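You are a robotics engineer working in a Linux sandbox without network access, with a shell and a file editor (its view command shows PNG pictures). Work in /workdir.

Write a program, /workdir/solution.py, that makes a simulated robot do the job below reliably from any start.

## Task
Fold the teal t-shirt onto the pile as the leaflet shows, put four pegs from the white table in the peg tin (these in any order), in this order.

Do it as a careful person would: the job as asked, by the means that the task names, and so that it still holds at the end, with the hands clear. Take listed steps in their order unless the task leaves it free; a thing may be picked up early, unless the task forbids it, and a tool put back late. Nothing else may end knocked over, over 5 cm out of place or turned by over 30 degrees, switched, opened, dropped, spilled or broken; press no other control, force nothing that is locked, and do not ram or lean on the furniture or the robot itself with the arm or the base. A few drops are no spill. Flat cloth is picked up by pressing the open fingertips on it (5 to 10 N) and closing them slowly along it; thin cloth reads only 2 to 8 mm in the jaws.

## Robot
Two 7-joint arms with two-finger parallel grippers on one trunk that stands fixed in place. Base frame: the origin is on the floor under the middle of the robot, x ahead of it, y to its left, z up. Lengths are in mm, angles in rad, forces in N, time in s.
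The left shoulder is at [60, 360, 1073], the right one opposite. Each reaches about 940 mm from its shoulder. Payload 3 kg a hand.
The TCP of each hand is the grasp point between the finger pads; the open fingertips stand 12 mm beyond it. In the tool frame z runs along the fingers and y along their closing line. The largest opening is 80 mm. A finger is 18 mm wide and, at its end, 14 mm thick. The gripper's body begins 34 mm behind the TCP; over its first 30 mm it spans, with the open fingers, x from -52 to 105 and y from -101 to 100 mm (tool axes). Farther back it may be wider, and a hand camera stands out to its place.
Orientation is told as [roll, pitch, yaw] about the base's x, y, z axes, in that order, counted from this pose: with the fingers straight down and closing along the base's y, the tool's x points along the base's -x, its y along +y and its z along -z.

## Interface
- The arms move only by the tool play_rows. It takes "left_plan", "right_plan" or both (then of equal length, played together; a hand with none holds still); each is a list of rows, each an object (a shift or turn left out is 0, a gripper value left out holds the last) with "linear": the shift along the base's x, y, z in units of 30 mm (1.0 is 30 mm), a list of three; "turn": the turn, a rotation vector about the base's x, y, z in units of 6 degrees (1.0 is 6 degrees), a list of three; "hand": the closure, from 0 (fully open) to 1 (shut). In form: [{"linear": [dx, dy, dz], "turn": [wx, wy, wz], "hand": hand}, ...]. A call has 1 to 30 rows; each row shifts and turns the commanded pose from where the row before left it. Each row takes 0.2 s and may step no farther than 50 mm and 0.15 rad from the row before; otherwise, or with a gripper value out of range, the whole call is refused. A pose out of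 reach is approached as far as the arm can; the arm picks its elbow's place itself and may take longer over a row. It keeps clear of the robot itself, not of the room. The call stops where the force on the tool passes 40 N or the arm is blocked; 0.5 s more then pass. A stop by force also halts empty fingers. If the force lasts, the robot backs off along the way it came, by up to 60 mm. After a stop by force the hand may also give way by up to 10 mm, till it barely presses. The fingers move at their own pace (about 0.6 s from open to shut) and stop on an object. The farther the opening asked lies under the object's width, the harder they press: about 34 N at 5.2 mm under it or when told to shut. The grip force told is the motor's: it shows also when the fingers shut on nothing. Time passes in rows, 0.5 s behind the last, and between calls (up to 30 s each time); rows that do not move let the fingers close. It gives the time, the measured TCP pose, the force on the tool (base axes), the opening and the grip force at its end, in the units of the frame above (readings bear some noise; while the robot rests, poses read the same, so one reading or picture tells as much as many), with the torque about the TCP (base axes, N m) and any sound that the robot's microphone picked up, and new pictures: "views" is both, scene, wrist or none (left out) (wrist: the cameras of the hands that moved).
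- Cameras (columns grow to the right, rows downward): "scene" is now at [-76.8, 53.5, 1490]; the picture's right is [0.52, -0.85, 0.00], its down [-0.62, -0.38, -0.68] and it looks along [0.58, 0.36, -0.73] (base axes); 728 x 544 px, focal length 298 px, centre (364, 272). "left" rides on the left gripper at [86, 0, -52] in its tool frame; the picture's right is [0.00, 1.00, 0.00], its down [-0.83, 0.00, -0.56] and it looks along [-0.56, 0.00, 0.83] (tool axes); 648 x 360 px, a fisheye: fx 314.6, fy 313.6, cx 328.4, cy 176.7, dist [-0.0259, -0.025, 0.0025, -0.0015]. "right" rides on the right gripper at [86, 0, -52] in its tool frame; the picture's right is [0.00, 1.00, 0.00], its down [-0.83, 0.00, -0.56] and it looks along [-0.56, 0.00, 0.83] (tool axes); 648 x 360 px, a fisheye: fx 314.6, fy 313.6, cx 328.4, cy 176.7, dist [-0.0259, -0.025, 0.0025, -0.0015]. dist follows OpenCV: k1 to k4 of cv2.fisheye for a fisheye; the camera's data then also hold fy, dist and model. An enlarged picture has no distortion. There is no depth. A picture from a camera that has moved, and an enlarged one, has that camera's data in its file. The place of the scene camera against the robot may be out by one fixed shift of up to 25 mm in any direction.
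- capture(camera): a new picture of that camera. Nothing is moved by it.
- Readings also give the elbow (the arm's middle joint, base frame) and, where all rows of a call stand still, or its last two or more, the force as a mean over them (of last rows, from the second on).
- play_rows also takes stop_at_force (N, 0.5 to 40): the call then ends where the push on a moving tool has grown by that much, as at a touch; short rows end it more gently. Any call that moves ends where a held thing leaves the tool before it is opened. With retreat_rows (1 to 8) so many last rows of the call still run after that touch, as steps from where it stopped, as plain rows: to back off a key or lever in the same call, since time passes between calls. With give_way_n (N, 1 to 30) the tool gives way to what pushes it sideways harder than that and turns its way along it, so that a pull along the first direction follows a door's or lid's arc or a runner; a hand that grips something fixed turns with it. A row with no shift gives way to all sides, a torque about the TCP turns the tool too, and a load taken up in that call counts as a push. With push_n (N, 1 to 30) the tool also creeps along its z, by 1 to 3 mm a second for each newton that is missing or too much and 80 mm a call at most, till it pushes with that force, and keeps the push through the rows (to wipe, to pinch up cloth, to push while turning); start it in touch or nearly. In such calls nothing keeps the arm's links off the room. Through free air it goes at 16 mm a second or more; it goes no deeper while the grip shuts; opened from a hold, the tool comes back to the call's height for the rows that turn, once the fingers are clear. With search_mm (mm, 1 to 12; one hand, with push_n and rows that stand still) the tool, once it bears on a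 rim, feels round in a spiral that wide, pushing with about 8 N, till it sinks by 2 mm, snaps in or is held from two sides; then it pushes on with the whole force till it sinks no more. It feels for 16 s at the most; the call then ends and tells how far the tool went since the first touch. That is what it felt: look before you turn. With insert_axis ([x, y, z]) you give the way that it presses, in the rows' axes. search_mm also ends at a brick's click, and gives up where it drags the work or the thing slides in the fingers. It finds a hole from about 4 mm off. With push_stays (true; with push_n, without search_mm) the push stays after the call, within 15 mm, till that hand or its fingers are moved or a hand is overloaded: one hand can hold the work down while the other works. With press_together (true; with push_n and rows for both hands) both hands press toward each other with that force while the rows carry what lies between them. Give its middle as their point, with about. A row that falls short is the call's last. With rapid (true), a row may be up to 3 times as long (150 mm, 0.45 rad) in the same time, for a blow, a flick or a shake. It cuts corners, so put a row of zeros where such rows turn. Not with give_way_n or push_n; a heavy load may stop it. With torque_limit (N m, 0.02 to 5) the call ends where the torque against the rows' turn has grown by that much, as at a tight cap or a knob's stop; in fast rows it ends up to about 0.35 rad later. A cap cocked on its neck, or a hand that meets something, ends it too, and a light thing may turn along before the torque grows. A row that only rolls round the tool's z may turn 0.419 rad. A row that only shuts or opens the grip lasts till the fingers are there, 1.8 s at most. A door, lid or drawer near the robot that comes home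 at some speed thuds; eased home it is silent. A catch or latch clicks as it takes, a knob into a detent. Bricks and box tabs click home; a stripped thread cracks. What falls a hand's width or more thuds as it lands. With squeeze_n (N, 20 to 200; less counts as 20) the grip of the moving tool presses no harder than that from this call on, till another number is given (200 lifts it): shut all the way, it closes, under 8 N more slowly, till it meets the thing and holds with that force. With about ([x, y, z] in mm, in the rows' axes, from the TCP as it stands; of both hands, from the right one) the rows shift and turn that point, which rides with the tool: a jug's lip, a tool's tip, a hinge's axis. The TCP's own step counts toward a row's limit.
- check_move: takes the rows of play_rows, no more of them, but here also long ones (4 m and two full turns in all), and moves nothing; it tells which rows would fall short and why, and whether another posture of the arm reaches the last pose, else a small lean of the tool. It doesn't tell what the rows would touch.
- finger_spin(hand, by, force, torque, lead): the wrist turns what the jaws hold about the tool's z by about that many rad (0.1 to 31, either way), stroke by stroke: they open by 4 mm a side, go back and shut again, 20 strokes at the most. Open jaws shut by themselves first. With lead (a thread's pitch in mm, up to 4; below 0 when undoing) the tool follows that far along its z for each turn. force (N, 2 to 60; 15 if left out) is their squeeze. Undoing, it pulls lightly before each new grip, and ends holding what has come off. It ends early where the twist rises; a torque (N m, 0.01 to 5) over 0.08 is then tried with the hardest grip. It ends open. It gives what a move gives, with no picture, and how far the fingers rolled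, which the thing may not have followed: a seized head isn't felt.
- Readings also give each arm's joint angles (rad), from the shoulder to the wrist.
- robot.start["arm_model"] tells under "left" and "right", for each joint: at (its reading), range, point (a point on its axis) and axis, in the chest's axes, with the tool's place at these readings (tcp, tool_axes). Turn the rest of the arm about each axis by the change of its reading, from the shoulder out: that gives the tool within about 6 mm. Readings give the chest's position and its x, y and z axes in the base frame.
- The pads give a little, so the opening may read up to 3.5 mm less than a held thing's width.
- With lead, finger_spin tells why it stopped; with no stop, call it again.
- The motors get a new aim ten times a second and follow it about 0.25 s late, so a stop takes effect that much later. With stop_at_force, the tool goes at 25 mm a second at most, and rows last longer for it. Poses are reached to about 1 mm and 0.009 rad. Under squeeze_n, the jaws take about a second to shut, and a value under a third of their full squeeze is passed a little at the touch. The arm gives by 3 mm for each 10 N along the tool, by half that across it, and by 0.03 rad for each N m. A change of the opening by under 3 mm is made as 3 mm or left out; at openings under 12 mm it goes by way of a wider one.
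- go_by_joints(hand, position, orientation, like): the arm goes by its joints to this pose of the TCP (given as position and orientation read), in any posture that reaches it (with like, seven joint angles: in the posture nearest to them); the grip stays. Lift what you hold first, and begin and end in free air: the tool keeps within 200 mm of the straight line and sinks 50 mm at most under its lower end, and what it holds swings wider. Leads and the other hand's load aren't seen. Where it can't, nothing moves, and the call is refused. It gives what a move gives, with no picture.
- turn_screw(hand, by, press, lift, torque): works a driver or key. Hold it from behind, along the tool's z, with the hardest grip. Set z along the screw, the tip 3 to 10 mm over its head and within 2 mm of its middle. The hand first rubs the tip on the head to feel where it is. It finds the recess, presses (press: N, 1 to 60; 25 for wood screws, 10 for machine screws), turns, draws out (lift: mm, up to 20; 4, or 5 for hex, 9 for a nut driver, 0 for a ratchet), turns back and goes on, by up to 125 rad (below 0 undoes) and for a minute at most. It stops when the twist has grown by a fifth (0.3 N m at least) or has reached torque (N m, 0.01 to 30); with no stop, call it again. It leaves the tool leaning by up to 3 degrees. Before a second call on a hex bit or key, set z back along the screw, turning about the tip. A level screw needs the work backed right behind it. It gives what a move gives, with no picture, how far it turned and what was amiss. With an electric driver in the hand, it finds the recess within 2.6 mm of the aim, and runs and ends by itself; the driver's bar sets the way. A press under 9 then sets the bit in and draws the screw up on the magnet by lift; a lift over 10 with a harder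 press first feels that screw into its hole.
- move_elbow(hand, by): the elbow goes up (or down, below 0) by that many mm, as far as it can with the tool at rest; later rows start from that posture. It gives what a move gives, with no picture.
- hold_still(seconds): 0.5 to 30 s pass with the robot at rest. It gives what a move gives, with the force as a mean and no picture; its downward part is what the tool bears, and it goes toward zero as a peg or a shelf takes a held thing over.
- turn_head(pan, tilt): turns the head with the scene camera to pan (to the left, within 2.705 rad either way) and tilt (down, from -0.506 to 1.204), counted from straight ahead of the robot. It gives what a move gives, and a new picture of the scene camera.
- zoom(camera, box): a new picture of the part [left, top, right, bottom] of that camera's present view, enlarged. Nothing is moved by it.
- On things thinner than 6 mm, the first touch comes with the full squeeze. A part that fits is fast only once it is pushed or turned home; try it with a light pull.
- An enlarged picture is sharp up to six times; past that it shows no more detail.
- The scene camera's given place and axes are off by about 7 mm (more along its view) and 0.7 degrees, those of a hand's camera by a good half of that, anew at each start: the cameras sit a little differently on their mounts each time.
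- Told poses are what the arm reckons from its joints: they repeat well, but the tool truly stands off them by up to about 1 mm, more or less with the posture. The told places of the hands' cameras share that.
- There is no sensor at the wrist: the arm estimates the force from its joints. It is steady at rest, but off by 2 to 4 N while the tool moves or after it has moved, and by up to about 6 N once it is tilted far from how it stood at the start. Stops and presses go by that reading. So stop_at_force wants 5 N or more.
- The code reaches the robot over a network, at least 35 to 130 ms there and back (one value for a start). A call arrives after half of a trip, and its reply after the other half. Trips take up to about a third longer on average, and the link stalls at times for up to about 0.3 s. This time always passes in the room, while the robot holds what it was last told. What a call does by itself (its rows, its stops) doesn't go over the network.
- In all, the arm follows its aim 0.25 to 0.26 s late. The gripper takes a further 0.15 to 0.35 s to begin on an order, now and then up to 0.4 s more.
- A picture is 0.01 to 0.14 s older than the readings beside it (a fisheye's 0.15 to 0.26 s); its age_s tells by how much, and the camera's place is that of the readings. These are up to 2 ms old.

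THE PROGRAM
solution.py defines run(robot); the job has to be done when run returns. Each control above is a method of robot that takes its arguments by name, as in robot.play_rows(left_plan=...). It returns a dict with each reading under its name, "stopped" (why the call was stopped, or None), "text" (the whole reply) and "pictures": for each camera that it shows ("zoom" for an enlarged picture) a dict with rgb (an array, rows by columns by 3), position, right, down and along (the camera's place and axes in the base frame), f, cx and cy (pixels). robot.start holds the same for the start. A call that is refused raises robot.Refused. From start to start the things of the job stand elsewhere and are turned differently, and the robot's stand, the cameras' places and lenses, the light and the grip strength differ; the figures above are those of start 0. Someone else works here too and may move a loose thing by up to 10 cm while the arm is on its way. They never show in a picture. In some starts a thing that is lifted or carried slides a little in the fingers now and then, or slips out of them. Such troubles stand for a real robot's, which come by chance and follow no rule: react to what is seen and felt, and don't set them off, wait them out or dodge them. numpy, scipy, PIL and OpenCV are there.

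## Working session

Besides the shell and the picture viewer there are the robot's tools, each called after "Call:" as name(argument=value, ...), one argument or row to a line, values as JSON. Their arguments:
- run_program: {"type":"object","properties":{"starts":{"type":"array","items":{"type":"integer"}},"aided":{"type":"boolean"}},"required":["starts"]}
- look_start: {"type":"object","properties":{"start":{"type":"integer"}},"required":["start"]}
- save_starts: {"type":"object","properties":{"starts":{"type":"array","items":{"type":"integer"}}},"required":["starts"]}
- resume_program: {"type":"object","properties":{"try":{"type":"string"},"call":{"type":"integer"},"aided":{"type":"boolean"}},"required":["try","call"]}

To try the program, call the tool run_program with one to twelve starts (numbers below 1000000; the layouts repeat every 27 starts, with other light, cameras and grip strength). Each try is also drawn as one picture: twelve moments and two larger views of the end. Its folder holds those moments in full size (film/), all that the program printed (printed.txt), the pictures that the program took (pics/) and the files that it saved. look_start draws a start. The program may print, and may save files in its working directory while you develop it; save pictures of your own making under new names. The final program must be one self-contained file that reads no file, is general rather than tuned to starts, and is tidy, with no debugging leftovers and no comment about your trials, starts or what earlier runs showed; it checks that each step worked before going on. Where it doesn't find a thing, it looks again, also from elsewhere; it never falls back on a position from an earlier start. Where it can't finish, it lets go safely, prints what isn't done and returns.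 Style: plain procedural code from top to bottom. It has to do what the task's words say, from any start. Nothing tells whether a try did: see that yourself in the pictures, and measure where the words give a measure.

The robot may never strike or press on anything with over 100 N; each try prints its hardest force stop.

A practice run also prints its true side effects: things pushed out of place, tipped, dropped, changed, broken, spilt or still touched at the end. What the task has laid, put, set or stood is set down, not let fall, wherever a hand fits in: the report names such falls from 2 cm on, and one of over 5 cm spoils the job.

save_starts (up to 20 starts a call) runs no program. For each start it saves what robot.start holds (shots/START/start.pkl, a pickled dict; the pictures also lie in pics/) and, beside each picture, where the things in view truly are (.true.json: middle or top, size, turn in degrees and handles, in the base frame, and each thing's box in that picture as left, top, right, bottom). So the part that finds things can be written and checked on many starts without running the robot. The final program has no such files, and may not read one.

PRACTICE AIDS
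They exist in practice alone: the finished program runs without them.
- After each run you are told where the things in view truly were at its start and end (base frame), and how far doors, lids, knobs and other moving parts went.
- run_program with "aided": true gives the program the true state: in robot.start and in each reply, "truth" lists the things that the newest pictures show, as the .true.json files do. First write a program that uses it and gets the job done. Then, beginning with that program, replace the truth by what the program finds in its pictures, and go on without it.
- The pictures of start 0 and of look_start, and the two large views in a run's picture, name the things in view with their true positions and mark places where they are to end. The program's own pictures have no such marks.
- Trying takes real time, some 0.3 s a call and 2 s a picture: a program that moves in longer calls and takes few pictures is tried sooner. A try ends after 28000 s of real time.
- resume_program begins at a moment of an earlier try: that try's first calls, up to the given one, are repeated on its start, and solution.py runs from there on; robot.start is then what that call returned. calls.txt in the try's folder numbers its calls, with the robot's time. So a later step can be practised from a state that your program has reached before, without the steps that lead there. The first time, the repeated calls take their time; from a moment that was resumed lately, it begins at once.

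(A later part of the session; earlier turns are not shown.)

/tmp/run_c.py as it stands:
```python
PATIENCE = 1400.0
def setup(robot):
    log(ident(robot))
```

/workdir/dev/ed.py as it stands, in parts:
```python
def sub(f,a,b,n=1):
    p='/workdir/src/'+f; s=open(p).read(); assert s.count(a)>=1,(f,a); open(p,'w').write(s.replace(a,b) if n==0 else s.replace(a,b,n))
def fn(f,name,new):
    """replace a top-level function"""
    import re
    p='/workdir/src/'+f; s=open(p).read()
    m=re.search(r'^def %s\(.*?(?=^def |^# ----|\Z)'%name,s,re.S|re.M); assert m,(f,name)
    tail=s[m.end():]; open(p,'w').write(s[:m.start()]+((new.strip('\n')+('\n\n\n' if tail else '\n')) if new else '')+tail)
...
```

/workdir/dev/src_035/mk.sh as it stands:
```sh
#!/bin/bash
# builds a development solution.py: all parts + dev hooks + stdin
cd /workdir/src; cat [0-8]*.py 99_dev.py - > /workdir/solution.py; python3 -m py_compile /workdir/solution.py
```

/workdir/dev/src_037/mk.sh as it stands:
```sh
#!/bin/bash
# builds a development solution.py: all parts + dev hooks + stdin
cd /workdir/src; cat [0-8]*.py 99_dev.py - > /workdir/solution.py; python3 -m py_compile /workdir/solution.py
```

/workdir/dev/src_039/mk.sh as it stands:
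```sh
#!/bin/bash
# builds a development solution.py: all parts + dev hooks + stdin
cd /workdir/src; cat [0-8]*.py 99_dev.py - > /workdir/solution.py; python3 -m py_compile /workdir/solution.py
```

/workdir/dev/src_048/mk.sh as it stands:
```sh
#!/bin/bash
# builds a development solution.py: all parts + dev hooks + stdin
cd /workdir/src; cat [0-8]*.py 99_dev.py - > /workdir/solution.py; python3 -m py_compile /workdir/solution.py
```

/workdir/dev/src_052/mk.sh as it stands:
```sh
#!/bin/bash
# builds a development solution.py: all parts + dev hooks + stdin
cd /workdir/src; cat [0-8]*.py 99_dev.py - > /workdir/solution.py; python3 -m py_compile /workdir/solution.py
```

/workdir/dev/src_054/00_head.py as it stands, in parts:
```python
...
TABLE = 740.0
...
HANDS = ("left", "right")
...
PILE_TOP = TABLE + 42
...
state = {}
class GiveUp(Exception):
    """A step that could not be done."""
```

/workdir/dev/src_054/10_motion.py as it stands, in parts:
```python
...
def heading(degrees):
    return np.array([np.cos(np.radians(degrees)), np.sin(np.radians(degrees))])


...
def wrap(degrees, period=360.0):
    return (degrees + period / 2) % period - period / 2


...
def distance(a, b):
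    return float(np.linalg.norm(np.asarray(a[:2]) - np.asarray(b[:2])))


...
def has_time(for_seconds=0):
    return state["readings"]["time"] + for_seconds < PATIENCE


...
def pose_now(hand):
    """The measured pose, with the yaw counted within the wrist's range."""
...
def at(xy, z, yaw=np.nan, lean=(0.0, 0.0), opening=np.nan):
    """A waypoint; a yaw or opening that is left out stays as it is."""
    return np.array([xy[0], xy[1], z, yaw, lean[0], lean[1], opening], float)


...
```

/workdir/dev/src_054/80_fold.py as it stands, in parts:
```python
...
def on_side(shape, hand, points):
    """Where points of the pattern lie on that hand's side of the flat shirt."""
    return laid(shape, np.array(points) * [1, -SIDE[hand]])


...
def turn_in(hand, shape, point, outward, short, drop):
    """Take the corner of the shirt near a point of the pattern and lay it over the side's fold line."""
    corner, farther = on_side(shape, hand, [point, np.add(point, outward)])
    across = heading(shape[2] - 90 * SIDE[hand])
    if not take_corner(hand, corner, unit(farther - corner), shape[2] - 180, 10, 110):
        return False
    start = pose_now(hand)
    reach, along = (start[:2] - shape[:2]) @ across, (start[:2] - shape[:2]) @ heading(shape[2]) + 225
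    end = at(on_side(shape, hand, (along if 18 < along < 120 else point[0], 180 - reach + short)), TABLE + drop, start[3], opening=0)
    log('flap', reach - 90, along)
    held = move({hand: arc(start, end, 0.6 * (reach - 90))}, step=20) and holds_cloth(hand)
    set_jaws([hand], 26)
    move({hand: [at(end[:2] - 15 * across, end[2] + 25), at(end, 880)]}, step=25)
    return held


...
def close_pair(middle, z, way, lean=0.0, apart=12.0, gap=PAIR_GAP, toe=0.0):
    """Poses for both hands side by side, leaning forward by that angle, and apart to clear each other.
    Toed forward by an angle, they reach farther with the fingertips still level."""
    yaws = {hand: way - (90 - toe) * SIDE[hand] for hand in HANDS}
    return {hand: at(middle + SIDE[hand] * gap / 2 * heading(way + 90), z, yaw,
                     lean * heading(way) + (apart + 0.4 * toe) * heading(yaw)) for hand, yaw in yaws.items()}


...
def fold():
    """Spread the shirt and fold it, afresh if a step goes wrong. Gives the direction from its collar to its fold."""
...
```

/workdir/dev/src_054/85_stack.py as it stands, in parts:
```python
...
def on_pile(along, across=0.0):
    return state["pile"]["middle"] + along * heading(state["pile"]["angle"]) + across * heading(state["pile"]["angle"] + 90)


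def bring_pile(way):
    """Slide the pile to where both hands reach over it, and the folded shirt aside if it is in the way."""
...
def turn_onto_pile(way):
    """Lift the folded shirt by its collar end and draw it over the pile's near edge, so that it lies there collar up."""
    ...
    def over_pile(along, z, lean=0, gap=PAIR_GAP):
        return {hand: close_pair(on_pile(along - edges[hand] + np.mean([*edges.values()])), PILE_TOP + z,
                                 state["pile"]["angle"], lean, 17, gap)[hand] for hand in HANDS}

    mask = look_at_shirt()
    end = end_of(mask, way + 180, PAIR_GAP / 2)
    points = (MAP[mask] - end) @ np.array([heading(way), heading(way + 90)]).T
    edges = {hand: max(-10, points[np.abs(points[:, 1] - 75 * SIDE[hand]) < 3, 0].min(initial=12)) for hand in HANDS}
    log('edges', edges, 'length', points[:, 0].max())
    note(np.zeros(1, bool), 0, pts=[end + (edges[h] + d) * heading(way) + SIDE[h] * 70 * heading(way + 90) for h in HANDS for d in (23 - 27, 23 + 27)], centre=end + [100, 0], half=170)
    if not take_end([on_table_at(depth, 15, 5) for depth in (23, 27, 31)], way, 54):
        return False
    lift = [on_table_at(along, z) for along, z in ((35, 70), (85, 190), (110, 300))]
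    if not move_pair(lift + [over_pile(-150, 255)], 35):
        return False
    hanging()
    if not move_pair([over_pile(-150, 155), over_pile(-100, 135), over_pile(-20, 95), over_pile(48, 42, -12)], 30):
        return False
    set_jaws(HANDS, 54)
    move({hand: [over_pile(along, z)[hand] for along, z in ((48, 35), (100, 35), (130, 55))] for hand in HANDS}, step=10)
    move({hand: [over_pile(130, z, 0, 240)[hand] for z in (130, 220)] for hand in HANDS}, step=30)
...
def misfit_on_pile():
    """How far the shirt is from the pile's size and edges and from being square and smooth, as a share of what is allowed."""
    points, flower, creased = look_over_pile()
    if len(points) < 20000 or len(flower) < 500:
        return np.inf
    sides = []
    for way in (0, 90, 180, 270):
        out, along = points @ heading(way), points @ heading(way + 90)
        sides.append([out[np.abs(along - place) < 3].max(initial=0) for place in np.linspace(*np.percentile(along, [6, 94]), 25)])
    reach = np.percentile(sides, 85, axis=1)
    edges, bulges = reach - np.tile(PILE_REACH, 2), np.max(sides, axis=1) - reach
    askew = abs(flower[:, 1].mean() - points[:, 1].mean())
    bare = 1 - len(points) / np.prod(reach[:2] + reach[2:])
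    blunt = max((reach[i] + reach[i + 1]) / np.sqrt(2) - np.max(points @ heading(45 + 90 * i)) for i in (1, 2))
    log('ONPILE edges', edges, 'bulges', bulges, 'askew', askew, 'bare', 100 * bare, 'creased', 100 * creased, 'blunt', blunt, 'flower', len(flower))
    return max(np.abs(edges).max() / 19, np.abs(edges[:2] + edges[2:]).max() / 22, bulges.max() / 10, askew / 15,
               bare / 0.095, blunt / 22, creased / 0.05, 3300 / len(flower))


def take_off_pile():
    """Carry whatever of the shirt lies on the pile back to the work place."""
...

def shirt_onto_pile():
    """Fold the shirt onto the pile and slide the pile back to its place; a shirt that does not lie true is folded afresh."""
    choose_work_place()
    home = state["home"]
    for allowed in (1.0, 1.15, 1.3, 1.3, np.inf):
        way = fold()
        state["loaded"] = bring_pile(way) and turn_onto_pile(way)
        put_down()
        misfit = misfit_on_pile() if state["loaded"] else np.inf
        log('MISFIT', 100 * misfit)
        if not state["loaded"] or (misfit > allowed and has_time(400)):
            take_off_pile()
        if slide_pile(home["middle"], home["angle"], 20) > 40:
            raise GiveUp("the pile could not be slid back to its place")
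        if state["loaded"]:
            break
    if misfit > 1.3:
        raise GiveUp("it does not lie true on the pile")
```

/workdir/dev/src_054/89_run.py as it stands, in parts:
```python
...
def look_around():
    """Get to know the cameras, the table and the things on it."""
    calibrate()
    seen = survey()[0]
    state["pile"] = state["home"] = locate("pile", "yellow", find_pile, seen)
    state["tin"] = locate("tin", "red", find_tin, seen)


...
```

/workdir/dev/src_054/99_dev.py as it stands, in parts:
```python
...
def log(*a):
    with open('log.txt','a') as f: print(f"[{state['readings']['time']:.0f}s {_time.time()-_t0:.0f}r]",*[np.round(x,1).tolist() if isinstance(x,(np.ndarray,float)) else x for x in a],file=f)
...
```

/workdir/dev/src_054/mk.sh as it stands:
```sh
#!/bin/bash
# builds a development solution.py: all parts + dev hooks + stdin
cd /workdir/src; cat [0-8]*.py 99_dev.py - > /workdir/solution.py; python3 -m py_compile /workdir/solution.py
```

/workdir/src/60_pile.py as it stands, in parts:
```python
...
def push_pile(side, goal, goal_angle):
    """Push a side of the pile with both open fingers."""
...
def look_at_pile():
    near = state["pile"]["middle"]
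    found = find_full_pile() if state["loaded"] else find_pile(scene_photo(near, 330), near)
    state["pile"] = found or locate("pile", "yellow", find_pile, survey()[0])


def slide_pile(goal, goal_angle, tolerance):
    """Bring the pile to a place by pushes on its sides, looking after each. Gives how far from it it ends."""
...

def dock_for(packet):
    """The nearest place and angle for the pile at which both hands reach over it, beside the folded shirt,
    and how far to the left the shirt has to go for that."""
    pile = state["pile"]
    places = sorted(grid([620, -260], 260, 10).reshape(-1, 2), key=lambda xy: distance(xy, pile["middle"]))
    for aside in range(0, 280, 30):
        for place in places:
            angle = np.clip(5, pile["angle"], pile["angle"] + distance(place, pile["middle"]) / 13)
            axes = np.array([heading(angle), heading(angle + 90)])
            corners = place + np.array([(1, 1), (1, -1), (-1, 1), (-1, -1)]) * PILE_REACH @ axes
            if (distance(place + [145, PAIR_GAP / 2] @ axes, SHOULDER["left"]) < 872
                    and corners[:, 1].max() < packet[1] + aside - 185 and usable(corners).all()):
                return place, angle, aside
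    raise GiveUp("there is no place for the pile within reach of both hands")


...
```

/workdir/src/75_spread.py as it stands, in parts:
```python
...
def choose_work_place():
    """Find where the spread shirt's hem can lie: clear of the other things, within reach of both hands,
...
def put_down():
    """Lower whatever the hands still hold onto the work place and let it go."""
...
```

```bash
cd /workdir/dev; cat > /tmp/e.py <<'EOF'
from ed import *
sub('80_fold.py','''    end = at(on_side(shape, hand, (along if 18 < along < 120 else point[0], 180 - reach + short)), TABLE + drop, start[3], opening=0)
''','''    landing = np.clip(along + 30, point[0], 365) if point[0] > 120 else along if 18 < along < 120 else point[0]
    end = at(on_side(shape, hand, (landing, 180 - reach + short)), TABLE + drop, start[3], opening=0)
''')
sub('85_stack.py','''close_pair(on_pile(along - edges[hand] + np.mean([*edges.values()])), PILE_TOP + z,
                                 state["pile"]["angle"], lean, 17, gap)[hand] for hand in HANDS}''','''close_pair(on_pile(along - edges[hand] + offset), PILE_TOP + z, state["pile"]["angle"], lean, 17, gap)[hand]
                for hand in HANDS}''')
sub('85_stack.py','''    lift = [on_table_at''','''    to_fold = points[:, 0].max() - np.mean([(pose_now(hand)[:2] - end) @ heading(way) for hand in HANDS])
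    offset = np.mean([*edges.values()]) + np.clip(0.8 * (to_fold - 208), -18, 8)
    log('to_fold', to_fold, offset)
    lift = [on_table_at''')
sub('85_stack.py','''np.abs(edges).max() / 19, np.abs(edges[:2] + edges[2:]).max() / 22, bulges.max() / 10, askew / 15,
               bare / 0.095''','''np.abs(edges).max() / 20, np.abs(edges[:2] + edges[2:]).max() / 21, bulges.max() / 11, askew / 15,
               bare / 0.105''')
fn('85_stack.py','shirt_onto_pile','''def shirt_onto_pile():
    """Fold the shirt onto the pile and slide the pile back to its place; a shirt that does not lie true is folded afresh."""
    choose_work_place()
    while not state["loaded"]:
        way = fold()
        look_at_pile()
        if distance(state["pile"]["middle"], state["home"]["middle"]) > 45:
            state["home"] = state["pile"]
        state["loaded"] = bring_pile(way) and turn_onto_pile(way)
        put_down()
        misfit = misfit_on_pile() if state["loaded"] else np.inf
        log('MISFIT', 100 * misfit)
        if not state["loaded"] or (misfit > (1.0 if has_time(1300) else 1.2) and has_time(300)):
            take_off_pile()
        if slide_pile(state["home"]["middle"], state["home"]["angle"], 20) > 40:
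            raise GiveUp("the pile could not be slid back to its place")
    if misfit > 1.2:
        raise GiveUp("it does not lie true on the pile")
''')
EOF
PYTHONPATH=. python3 /tmp/e.py; python3 names.py; sed -n 18,52p ../src/85_stack.py
```

```text
unused ['ident', 'run', 'snap']
    return slide_pile(place, angle, 15) < 35


def turn_onto_pile(way):
    """Lift the folded shirt by its collar end and draw it over the pile's near edge, so that it lies there collar up."""
    def on_table_at(along, z, lean=0):
        return {hand: close_pair(end + (along + edges[hand]) * heading(way), TABLE + z, way, lean)[hand] for hand in HANDS}

    def over_pile(along, z, lean=0, gap=PAIR_GAP):
        return {hand: close_pair(on_pile(along - edges[hand] + offset), PILE_TOP + z, state["pile"]["angle"], lean, 17, gap)[hand]
                for hand in HANDS}

    mask = look_at_shirt()
    end = end_of(mask, way + 180, PAIR_GAP / 2)
    points = (MAP[mask] - end) @ np.array([heading(way), heading(way + 90)]).T
    edges = {hand: max(-10, points[np.abs(points[:, 1] - 75 * SIDE[hand]) < 3, 0].min(initial=12)) for hand in HANDS}
    log('edges', edges, 'length', points[:, 0].max())
    note(np.zeros(1, bool), 0, pts=[end + (edges[h] + d) * heading(way) + SIDE[h] * 70 * heading(way + 90) for h in HANDS for d in (23 - 27, 23 + 27)], centre=end + [100, 0], half=170)
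    if not take_end([on_table_at(depth, 15, 5) for depth in (23, 27, 31)], way, 54):
        return False
    to_fold = points[:, 0].max() - np.mean([(pose_now(hand)[:2] - end) @ heading(way) for hand in HANDS])
    offset = np.mean([*edges.values()]) + np.clip(0.8 * (to_fold - 208), -18, 8)
    log('to_fold', to_fold, offset)
    lift = [on_table_at(along, z) for along, z in ((35, 70), (85, 190), (110, 300))]
    if not move_pair(lift + [over_pile(-150, 255)], 35):
        return False
    hanging()
    if not move_pair([over_pile(-150, 155), over_pile(-100, 135), over_pile(-20, 95), over_pile(48, 42, -12)], 30):
        return False
    set_jaws(HANDS, 54)
    move({hand: [over_pile(along, z)[hand] for along, z in ((48, 35), (100, 35), (130, 55))] for hand in HANDS}, step=10)
    move({hand: [over_pile(130, z, 0, 240)[hand] for z in (130, 220)] for hand in HANDS}, step=30)
    park("left")
    pat_collar()
    return True
```

```bash
cd /workdir/src; sed -i 's/^PATIENCE = 1400.0/PATIENCE = 1500.0/' /tmp/run_c.py; ./mk.sh < /tmp/run_c.py; rm -rf ../dev/src_060; cp -r ../src ../dev/src_060; tail -5 ../solution.py
```

```text
    im=pic['rgb']; im=cv2.resize(im,(600,600*im.shape[0]//im.shape[1])).copy(); cv2.putText(im,tag,(2,30),0,0.9,(255,255,0),2)
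    cv2.imwrite('note%02d.jpg'%state['k'],im[...,::-1])
PATIENCE = 1500.0
def setup(robot):
    log(ident(robot))
```

```bash
cd /workdir/src; cat > /tmp/x8.py <<'EOF'
def setup(robot): pass
_lp=look_at_pile
def look_at_pile():
    l=state['loaded']; state['loaded']=False; _lp(); state['loaded']=l
def run(robot):
    state.update(robot=robot,readings=dict(robot.start),opening=dict.fromkeys(HANDS,80.0),white={},steps=[],loaded=False,mounts={c:np.zeros(6) for c in('scene',*HANDS)})
    look_around(); choose_work_place()
    place,angle,aside=dock_for(state['hem']); log('PILE dock',place,angle,aside,state['edge'])
    log('PILE end',slide_pile(place,angle,15))
    state['loaded']=True
    log('PILE end',slide_pile(state['home']['middle'],state['home']['angle'],20),state['home']['angle'])
EOF
./mk.sh < /tmp/x8.py
```

```text
(no output)
```

Call:
run_program(
  starts=[12,23,8,25,15,16],
  aided=true,
)

```text
start 12: the program ran to its end; ended at 122 s after 65 calls; force stops 0; side effects: none; picture: runs/060_start12/film.png
truly, at the start (base frame, mm): teal t-shirt middle [779.0, -60.0, 763.0], its own corners (two of the hem, then the upper outer ends) [[750.0, -67.0, 751.0], [742.0, -87.0, 741.0], [828.0, -110.0, 741.0], [687.0, -12.0, 741.0]], the middle of its top edge [826.0, -18.0, 742.0], 22% lying open; peg middle [799.0, -536.0, 748.0], turned 90.0 degrees; peg tin inside top [690.0, 569.0, 744.0], turned -17.0 degrees; peg middle [659.0, -585.0, 748.0], turned 27.0 degrees; peg middle [596.0, 175.0, 748.0], turned -109.0 degrees; peg middle [599.0, -34.0, 748.0], turned 85.0 degrees; folded yellow t-shirt middle [767.0, -345.0, 771.0], turned -117.0 degrees; folded red t-shirt middle [761.0, -347.0, 750.0], turned -119.0 degrees
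truly, at the end (base frame, mm): teal t-shirt middle [842.0, -115.0, 761.0], its own corners (two of the hem, then the upper outer ends) [[817.0, -120.0, 751.0], [819.0, -136.0, 742.0], [900.0, -115.0, 741.0], [735.0, -112.0, 741.0]], the middle of its top edge [855.0, -33.0, 742.0], 22% lying open; peg middle [605.0, -3.0, 748.0], turned 85.0 degrees; peg tin inside top [690.0, 569.0, 744.0], turned -17.0 degrees; peg middle [659.0, -585.0, 748.0], turned 27.0 degrees; peg middle [596.0, 175.0, 748.0], turned -109.0 degrees; peg middle [799.0, -536.0, 748.0], turned 90.0 degrees

start 23: the program ran to its end; ended at 107 s after 62 calls; force stops 0; side effects: none; picture: runs/060_start23/film.png
truly, at the start (base frame, mm): teal t-shirt middle [710.0, -154.0, 763.0], its own corners (two of the hem, then the upper outer ends) [[681.0, -164.0, 751.0], [675.0, -183.0, 741.0], [762.0, -201.0, 741.0], [614.0, -114.0, 741.0]], the middle of its top edge [753.0, -109.0, 742.0], 22% lying open; peg middle [572.0, -588.0, 748.0], turned 47.0 degrees; peg tin inside top [893.0, 335.0, 744.0], turned -98.0 degrees; peg middle [713.0, -241.0, 748.0], turned -17.0 degrees; peg middle [679.0, 412.0, 748.0], turned 103.0 degrees; peg middle [650.0, 3.0, 748.0], turned -29.0 degrees; peg tin middle [893.0, 335.0, 762.0], turned -98.0 degrees; folded yellow t-shirt middle [753.0, -537.0, 771.0], turned -82.0 degrees; folded red t-shirt middle [755.0, -540.0, 750.0], turned -84.0 degrees
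truly, at the end (base frame, mm): teal t-shirt middle [779.0, -366.0, 760.0], its own corners (two of the hem, then the upper outer ends) [[749.0, -375.0, 749.0], [744.0, -397.0, 741.0], [833.0, -434.0, 741.0], [687.0, -323.0, 741.0]], the middle of its top edge [829.0, -324.0, 741.0], 22% lying open; peg middle [551.0, -601.0, 748.0], turned 31.0 degrees; peg tin inside top [893.0, 335.0, 744.0], turned -98.0 degrees; peg middle [679.0, 412.0, 748.0], turned 103.0 degrees; peg middle [631.0, 71.0, 748.0], turned 36.0 degrees

start 8: the program ran to its end; ended at 148 s after 72 calls; force stops 1, the hardest at 40 N; side effects: line peg on the floor; picture: runs/060_start8/film.png
truly, at the start (base frame, mm): teal t-shirt middle [664.0, -200.0, 763.0], its own corners (two of the hem, then the upper outer ends) [[634.0, -201.0, 751.0], [623.0, -220.0, 741.0], [704.0, -257.0, 741.0], [581.0, -137.0, 741.0]], the middle of its top edge [717.0, -166.0, 742.0], 22% lying open; peg middle [699.0, 354.0, 748.0], turned 60.0 degrees; peg tin inside top [794.0, 183.0, 744.0], turned -6.0 degrees; peg middle [765.0, -46.0, 748.0], turned 65.0 degrees; peg middle [536.0, -392.0, 748.0], turned -94.0 degrees; peg middle [503.0, -676.0, 748.0], turned -70.0 degrees; peg tin middle [794.0, 183.0, 762.0], turned -6.0 degrees
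truly, at the end (base frame, mm): teal t-shirt middle [731.0, -227.0, 762.0], its own corners (two of the hem, then the upper outer ends) [[705.0, -247.0, 752.0], [713.0, -268.0, 741.0], [797.0, -242.0, 741.0], [630.0, -238.0, 741.0]], the middle of its top edge [750.0, -157.0, 741.0], 22% lying open; peg middle [699.0, 354.0, 748.0], turned 60.0 degrees; peg tin inside top [794.0, 183.0, 744.0], turned -6.0 degrees; peg middle [765.0, -46.0, 748.0], turned 65.0 degrees; peg middle [-248.0, -402.0, 8.0], turned -152.0 degrees; peg middle [503.0, -676.0, 748.0], turned -70.0 degrees

start 25: the program ran to its end; ended at 137 s after 74 calls; force stops 0; side effects: none; picture: runs/060_start25/film.png
truly, at the start (base frame, mm): teal t-shirt middle [541.0, -311.0, 763.0], its own corners (two of the hem, then the upper outer ends) [[512.0, -319.0, 751.0], [504.0, -339.0, 741.0], [590.0, -360.0, 741.0], [447.0, -266.0, 741.0]], the middle of its top edge [586.0, -268.0, 742.0], 22% lying open; peg middle [463.0, -436.0, 748.0], turned 134.0 degrees; peg tin inside top [923.0, 228.0, 744.0], turned 24.0 degrees; peg middle [381.0, -888.0, 748.0], turned -110.0 degrees; peg middle [677.0, 167.0, 748.0], turned -160.0 degrees; peg middle [723.0, -223.0, 748.0], turned 70.0 degrees; folded yellow t-shirt middle [542.0, -676.0, 771.0], turned -92.0 degrees; folded red t-shirt middle [541.0, -686.0, 750.0], turned -95.0 degrees
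truly, at the end (base frame, mm): teal t-shirt middle [644.0, -545.0, 761.0], its own corners (two of the hem, then the upper outer ends) [[615.0, -557.0, 748.0], [611.0, -583.0, 741.0], [691.0, -607.0, 741.0], [559.0, -479.0, 741.0]], the middle of its top edge [694.0, -512.0, 741.0], 22% lying open; peg middle [531.0, -571.0, 748.0], turned 161.0 degrees; peg tin inside top [923.0, 228.0, 744.0], turned 24.0 degrees; peg middle [381.0, -888.0, 748.0], turned -110.0 degrees; peg middle [677.0, 167.0, 748.0], turned -160.0 degrees; peg middle [723.0, -223.0, 748.0], turned 70.0 degrees; folded yellow t-shirt middle [537.0, -676.0, 771.0], turned -109.0 degrees; folded red t-shirt middle [539.0, -687.0, 750.0], turned -106.0 degrees

start 15: the program ran to its end; ended at 61 s after 44 calls; force stops 0; side effects: none; picture: runs/060_start15/film.png
truly, at the start (base frame, mm): teal t-shirt middle [586.0, 115.0, 763.0], its own corners (two of the hem, then the upper outer ends) [[556.0, 114.0, 751.0], [545.0, 95.0, 741.0], [626.0, 58.0, 741.0], [503.0, 178.0, 741.0]], the middle of its top edge [639.0, 149.0, 742.0], 22% lying open; peg middle [508.0, 299.0, 748.0], turned -60.0 degrees; peg tin inside top [543.0, 709.0, 744.0], turned -94.0 degrees; peg middle [714.0, -20.0, 748.0], turned 135.0 degrees; peg middle [622.0, 398.0, 748.0], turned 137.0 degrees; peg middle [499.0, -72.0, 748.0], turned 6.0 degrees; peg tin middle [543.0, 709.0, 762.0], turned -94.0 degrees; folded yellow t-shirt middle [579.0, -279.0, 771.0], turned -113.0 degrees; leaflet middle [987.0, 49.0, 873.0], turned -83.0 degrees; folded red t-shirt middle [573.0, -281.0, 750.0], turned -116.0 degrees
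truly, at the end (base frame, mm): teal t-shirt middle [586.0, 115.0, 763.0], its own corners (two of the hem, then the upper outer ends) [[556.0, 114.0, 751.0], [545.0, 95.0, 741.0], [626.0, 58.0, 741.0], [503.0, 178.0, 741.0]], the middle of its top edge [639.0, 149.0, 742.0], 22% lying open; peg middle [508.0, 299.0, 748.0], turned -60.0 degrees; peg tin inside top [543.0, 709.0, 744.0], turned -94.0 degrees; peg middle [714.0, -20.0, 748.0], turned 135.0 degrees; peg middle [622.0, 398.0, 748.0], turned 137.0 degrees; peg middle [499.0, -72.0, 748.0], turned 6.0 degrees; peg tin middle [543.0, 709.0, 762.0], turned -94.0 degrees

start 16: the program ran to its end; ended at 88 s after 57 calls; force stops 0; side effects: none; picture: runs/060_start16/film.png
truly, at the start (base frame, mm): teal t-shirt middle [570.0, -31.0, 763.0], its own corners (two of the hem, then the upper outer ends) [[540.0, -27.0, 751.0], [526.0, -42.0, 741.0], [598.0, -94.0, 741.0], [500.0, 47.0, 741.0]], the middle of its top edge [628.0, -7.0, 742.0], 22% lying open; peg middle [638.0, -215.0, 748.0], turned 179.0 degrees; peg middle [536.0, -655.0, 748.0], turned 88.0 degrees; peg middle [592.0, 190.0, 748.0], turned -26.0 degrees; peg middle [583.0, 337.0, 748.0], turned -89.0 degrees; folded yellow t-shirt middle [667.0, -464.0, 771.0], turned -63.0 degrees; folded red t-shirt middle [669.0, -475.0, 750.0], turned -66.0 degrees; leaflet middle [915.0, -17.0, 873.0], turned -89.0 degrees
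truly, at the end (base frame, mm): teal t-shirt middle [570.0, -31.0, 763.0], its own corners (two of the hem, then the upper outer ends) [[540.0, -27.0, 751.0], [526.0, -42.0, 741.0], [598.0, -94.0, 741.0], [500.0, 47.0, 741.0]], the middle of its top edge [628.0, -7.0, 742.0], 22% lying open; peg middle [638.0, -215.0, 748.0], turned 179.0 degrees; peg tin inside top [910.0, 453.0, 744.0], turned 18.0 degrees; peg middle [536.0, -655.0, 748.0], turned 88.0 degrees; peg middle [592.0, 190.0, 748.0], turned -26.0 degrees; peg middle [583.0, 337.0, 748.0], turned -89.0 degrees; folded yellow t-shirt middle [663.0, -466.0, 771.0], turned -63.0 degrees
```

```bash
cd /workdir; for d in runs/060*; do echo $d; grep -E -B1 "limit|asked" $d/log.txt | cut -c1-200;  grep -E "PILE" $d/log.txt | cut -c1-150; done
```

```text
runs/060_start12
[21s 37r] PILE dock [660.0, -120.0] -7.8 180 [527.0, 0.0]
[45s 55r] PILE 180 [620.6, -257.7] -4.0 []
[62s 84r] PILE 90 [643.1, -115.0] -3.0 []
[76s 102r] PILE 0 [658.9, -117.4] -3.0 []
[76s 102r] PILE end 2.8
[99s 165r] PILE 270 [664.3, -330.0] -22.0 []
[122s 183r] PILE 0 [758.9, -356.5] -28.0 []
[122s 183r] PILE end 14.2 -27.0
runs/060_start15
[23s 36r] PILE dock [540.0, -250.0] -19.3 0 [383.0, 0.0]
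[40s 48r] PILE 180 [531.7, -255.2] -18.0 []
[40s 48r] PILE end 9.8
[61s 64r] PILE 0 [572.6, -274.1] -19.0 []
[61s 64r] PILE end 7.0 -23.0
runs/060_start16
[23s 35r] PILE dock [580.0, -380.0] 27.0 0 [383.0, 0.0]
[39s 46r] PILE 180 [629.1, -486.3] 29.0 [([628.0, -481.0, 771.0], -60.0), ([636.0, -490.0, 750.0], -63.0)]
[54s 59r] PILE 90 [572.8, -381.9] 32.0 [([572.0, -377.0, 771.0], -58.0)]
[54s 59r] PILE end 7.4
[75s 77r] PILE 270 [635.2, -482.2] 24.0 [([634.0, -477.0, 771.0], -65.0), ([642.0, -483.0, 750.0], -66.0)]
[88s 87r] PILE 0 [663.6, -471.0] 27.0 [([663.0, -466.0, 771.0], -63.0)]
[88s 87r] PILE end 5.5 27.0
runs/060_start23
[74s 191r] #48 r [601, -660, 821, 57, 11, 16] F[-3.2, -0.4, 1.0] o79.9 g0.1 
[78s 193r] #49 r [601, -662, 768, 57, 11, 17] F[-3.4, 0.0, 0.3] o79.9 g0.2 stopped in row 2 (right hand): the force on the tool changed by as much as was asked; the commanded pose now l
[23s 37r] PILE dock [660.0, -200.0] 8.0 120 [529.0, 0.0]
[48s 87r] PILE 90 [665.2, -202.6] 9.0 []
[48s 87r] PILE end 5.8
[72s 189r] PILE 270 [675.7, -545.4] -33.0 [([677.0, -546.0, 771.0], -123.0)]
[92s 219r] PILE 90 [693.9, -506.0] -26.0 []
[107s 236r] PILE 0 [758.2, -542.2] -18.0 []
[107s 236r] PILE end 6.2 8.0
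runs/060_start25
[85s 109r] #53 r [458, -265, 820, -86, 1, -20] F[0.1, -2.0, -1.8] o80.0 g0.0 J[-1.4, -0.7, 2.0, 2.6, 0.6, 0.5, 1.5] 
[89s 127r] #54 r [458, -266, 764, -86, 2, -20] F[-0.5, -0.9, 2.8] o80.0 g0.2 J[-1.6, -0.7, 2.2, 2.6, 0.8, 0.4, 1.4] stopped in row 2 (right hand): the force on the tool changed by as much as was asked
[23s 36r] PILE dock [470.0, -400.0] 5.0 0 [335.0, 0.0]
[40s 50r] PILE 180 [455.3, -666.1] 7.0 [([457.0, -664.0, 771.0], -83.0), ([468.0, -670.0, 750.0], -86.0)]
[62s 85r] PILE 90 [453.7, -401.0] 7.0 [([456.0, -397.0, 771.0], -82.0), ([467.0, -395.0, 750.0], -84.0)]
[81s 105r] PILE 0 [466.9, -402.9] 4.0 [([469.0, -399.0, 771.0], -85.0), ([477.0, -397.0, 750.0], -85.0)]
[81s 105r] PILE end 4.3
[110s 212r] PILE 270 [495.4, -687.2] -22.0 [([498.0, -687.0, 771.0], -113.0), ([498.0, -696.0, 750.0], -109.0)]
[124s 227r] PILE 90 [505.6, -660.9] -21.0 [([508.0, -661.0, 771.0], -111.0), ([509.0, -670.0, 750.0], -108.0)]
[136s 239r] PILE 0 [534.8, -677.0] -19.0 [([537.0, -676.0, 771.0], -109.0), ([539.0, -687.0, 750.0], -106.0)]
[136s 239r] PILE end 5.3 -2.0
runs/060_start8
[134s 193r] #67 r [469, -331, 757, -26, 14, -7] F[-1.5, -0.4, 0.5] o80.0 g0.0 
[140s 200r] #68 r [660, -475, 757, -28, 17, -9] F[-1.9, -0.3, -2.6] o80.0 g0.1 stopped in row 29 (right hand): the force on the tool passed its limit at 40 N (the readings are from after th
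[25s 36r] PILE dock [550.0, -290.0] -1.8 90 [431.0, 0.0]
[52s 76r] PILE 180 [523.3, -401.9] 16.0 [([525.0, -398.0, 771.0], -74.0), ([541.0, -398.0, 750.0], -78.0)]
[70s 103r] PILE 90 [507.1, -297.3] 11.0 []
[85s 122r] PILE 0 [548.7, -286.2] 9.0 []
[85s 122r] PILE end 4.0
[111s 174r] PILE 270 [552.0, -479.2] -41.0 [([552.0, -479.0, 771.0], -131.0), ([549.0, -483.0, 750.0], -132.0)]
[127s 188r] PILE 90 [609.5, -399.2] -26.0 [([611.0, -398.0, 771.0], -116.0)]
[147s 206r] PILE 0 [774.8, -522.4] -28.0 []
[147s 206r] PILE end 18.8 -28.0
```

```bash
cd /workdir/dev; cat > /tmp/e.py <<'EOF'
from ed import *
sub('85_stack.py','''        if slide_pile(state["home"]["middle"], state["home"]["angle"], 20) > 40:
            raise GiveUp("the pile could not be slid back to its place")
''','''        return_pile()
''')
sub('60_pile.py','''def dock_for(packet):''','''def return_pile():
    """Slide the pile back to its place; if it comes there askew, push it aside and back again to turn it."""
    home = state["home"]
    for attempt in range(3):
        if attempt:
            push_pile(90, home["middle"] + 80 * heading(state["pile"]["angle"] + 90), home["angle"])
        off = slide_pile(home["middle"], home["angle"], 20)
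        askew = abs(wrap(state["pile"]["angle"] - home["angle"]))
        if askew < 19:
            break
    if off > 45 or askew > 28:
        raise GiveUp("the pile could not be slid back to its place")


def dock_for(packet):''')
EOF
PYTHONPATH=. python3 /tmp/e.py; python3 names.py; cd ../src; ./mk.sh < /tmp/run_c.py; rm -rf ../dev/src_060; cp -r ../src ../dev/src_061
```

```text
unused ['ident', 'run', 'snap']
```

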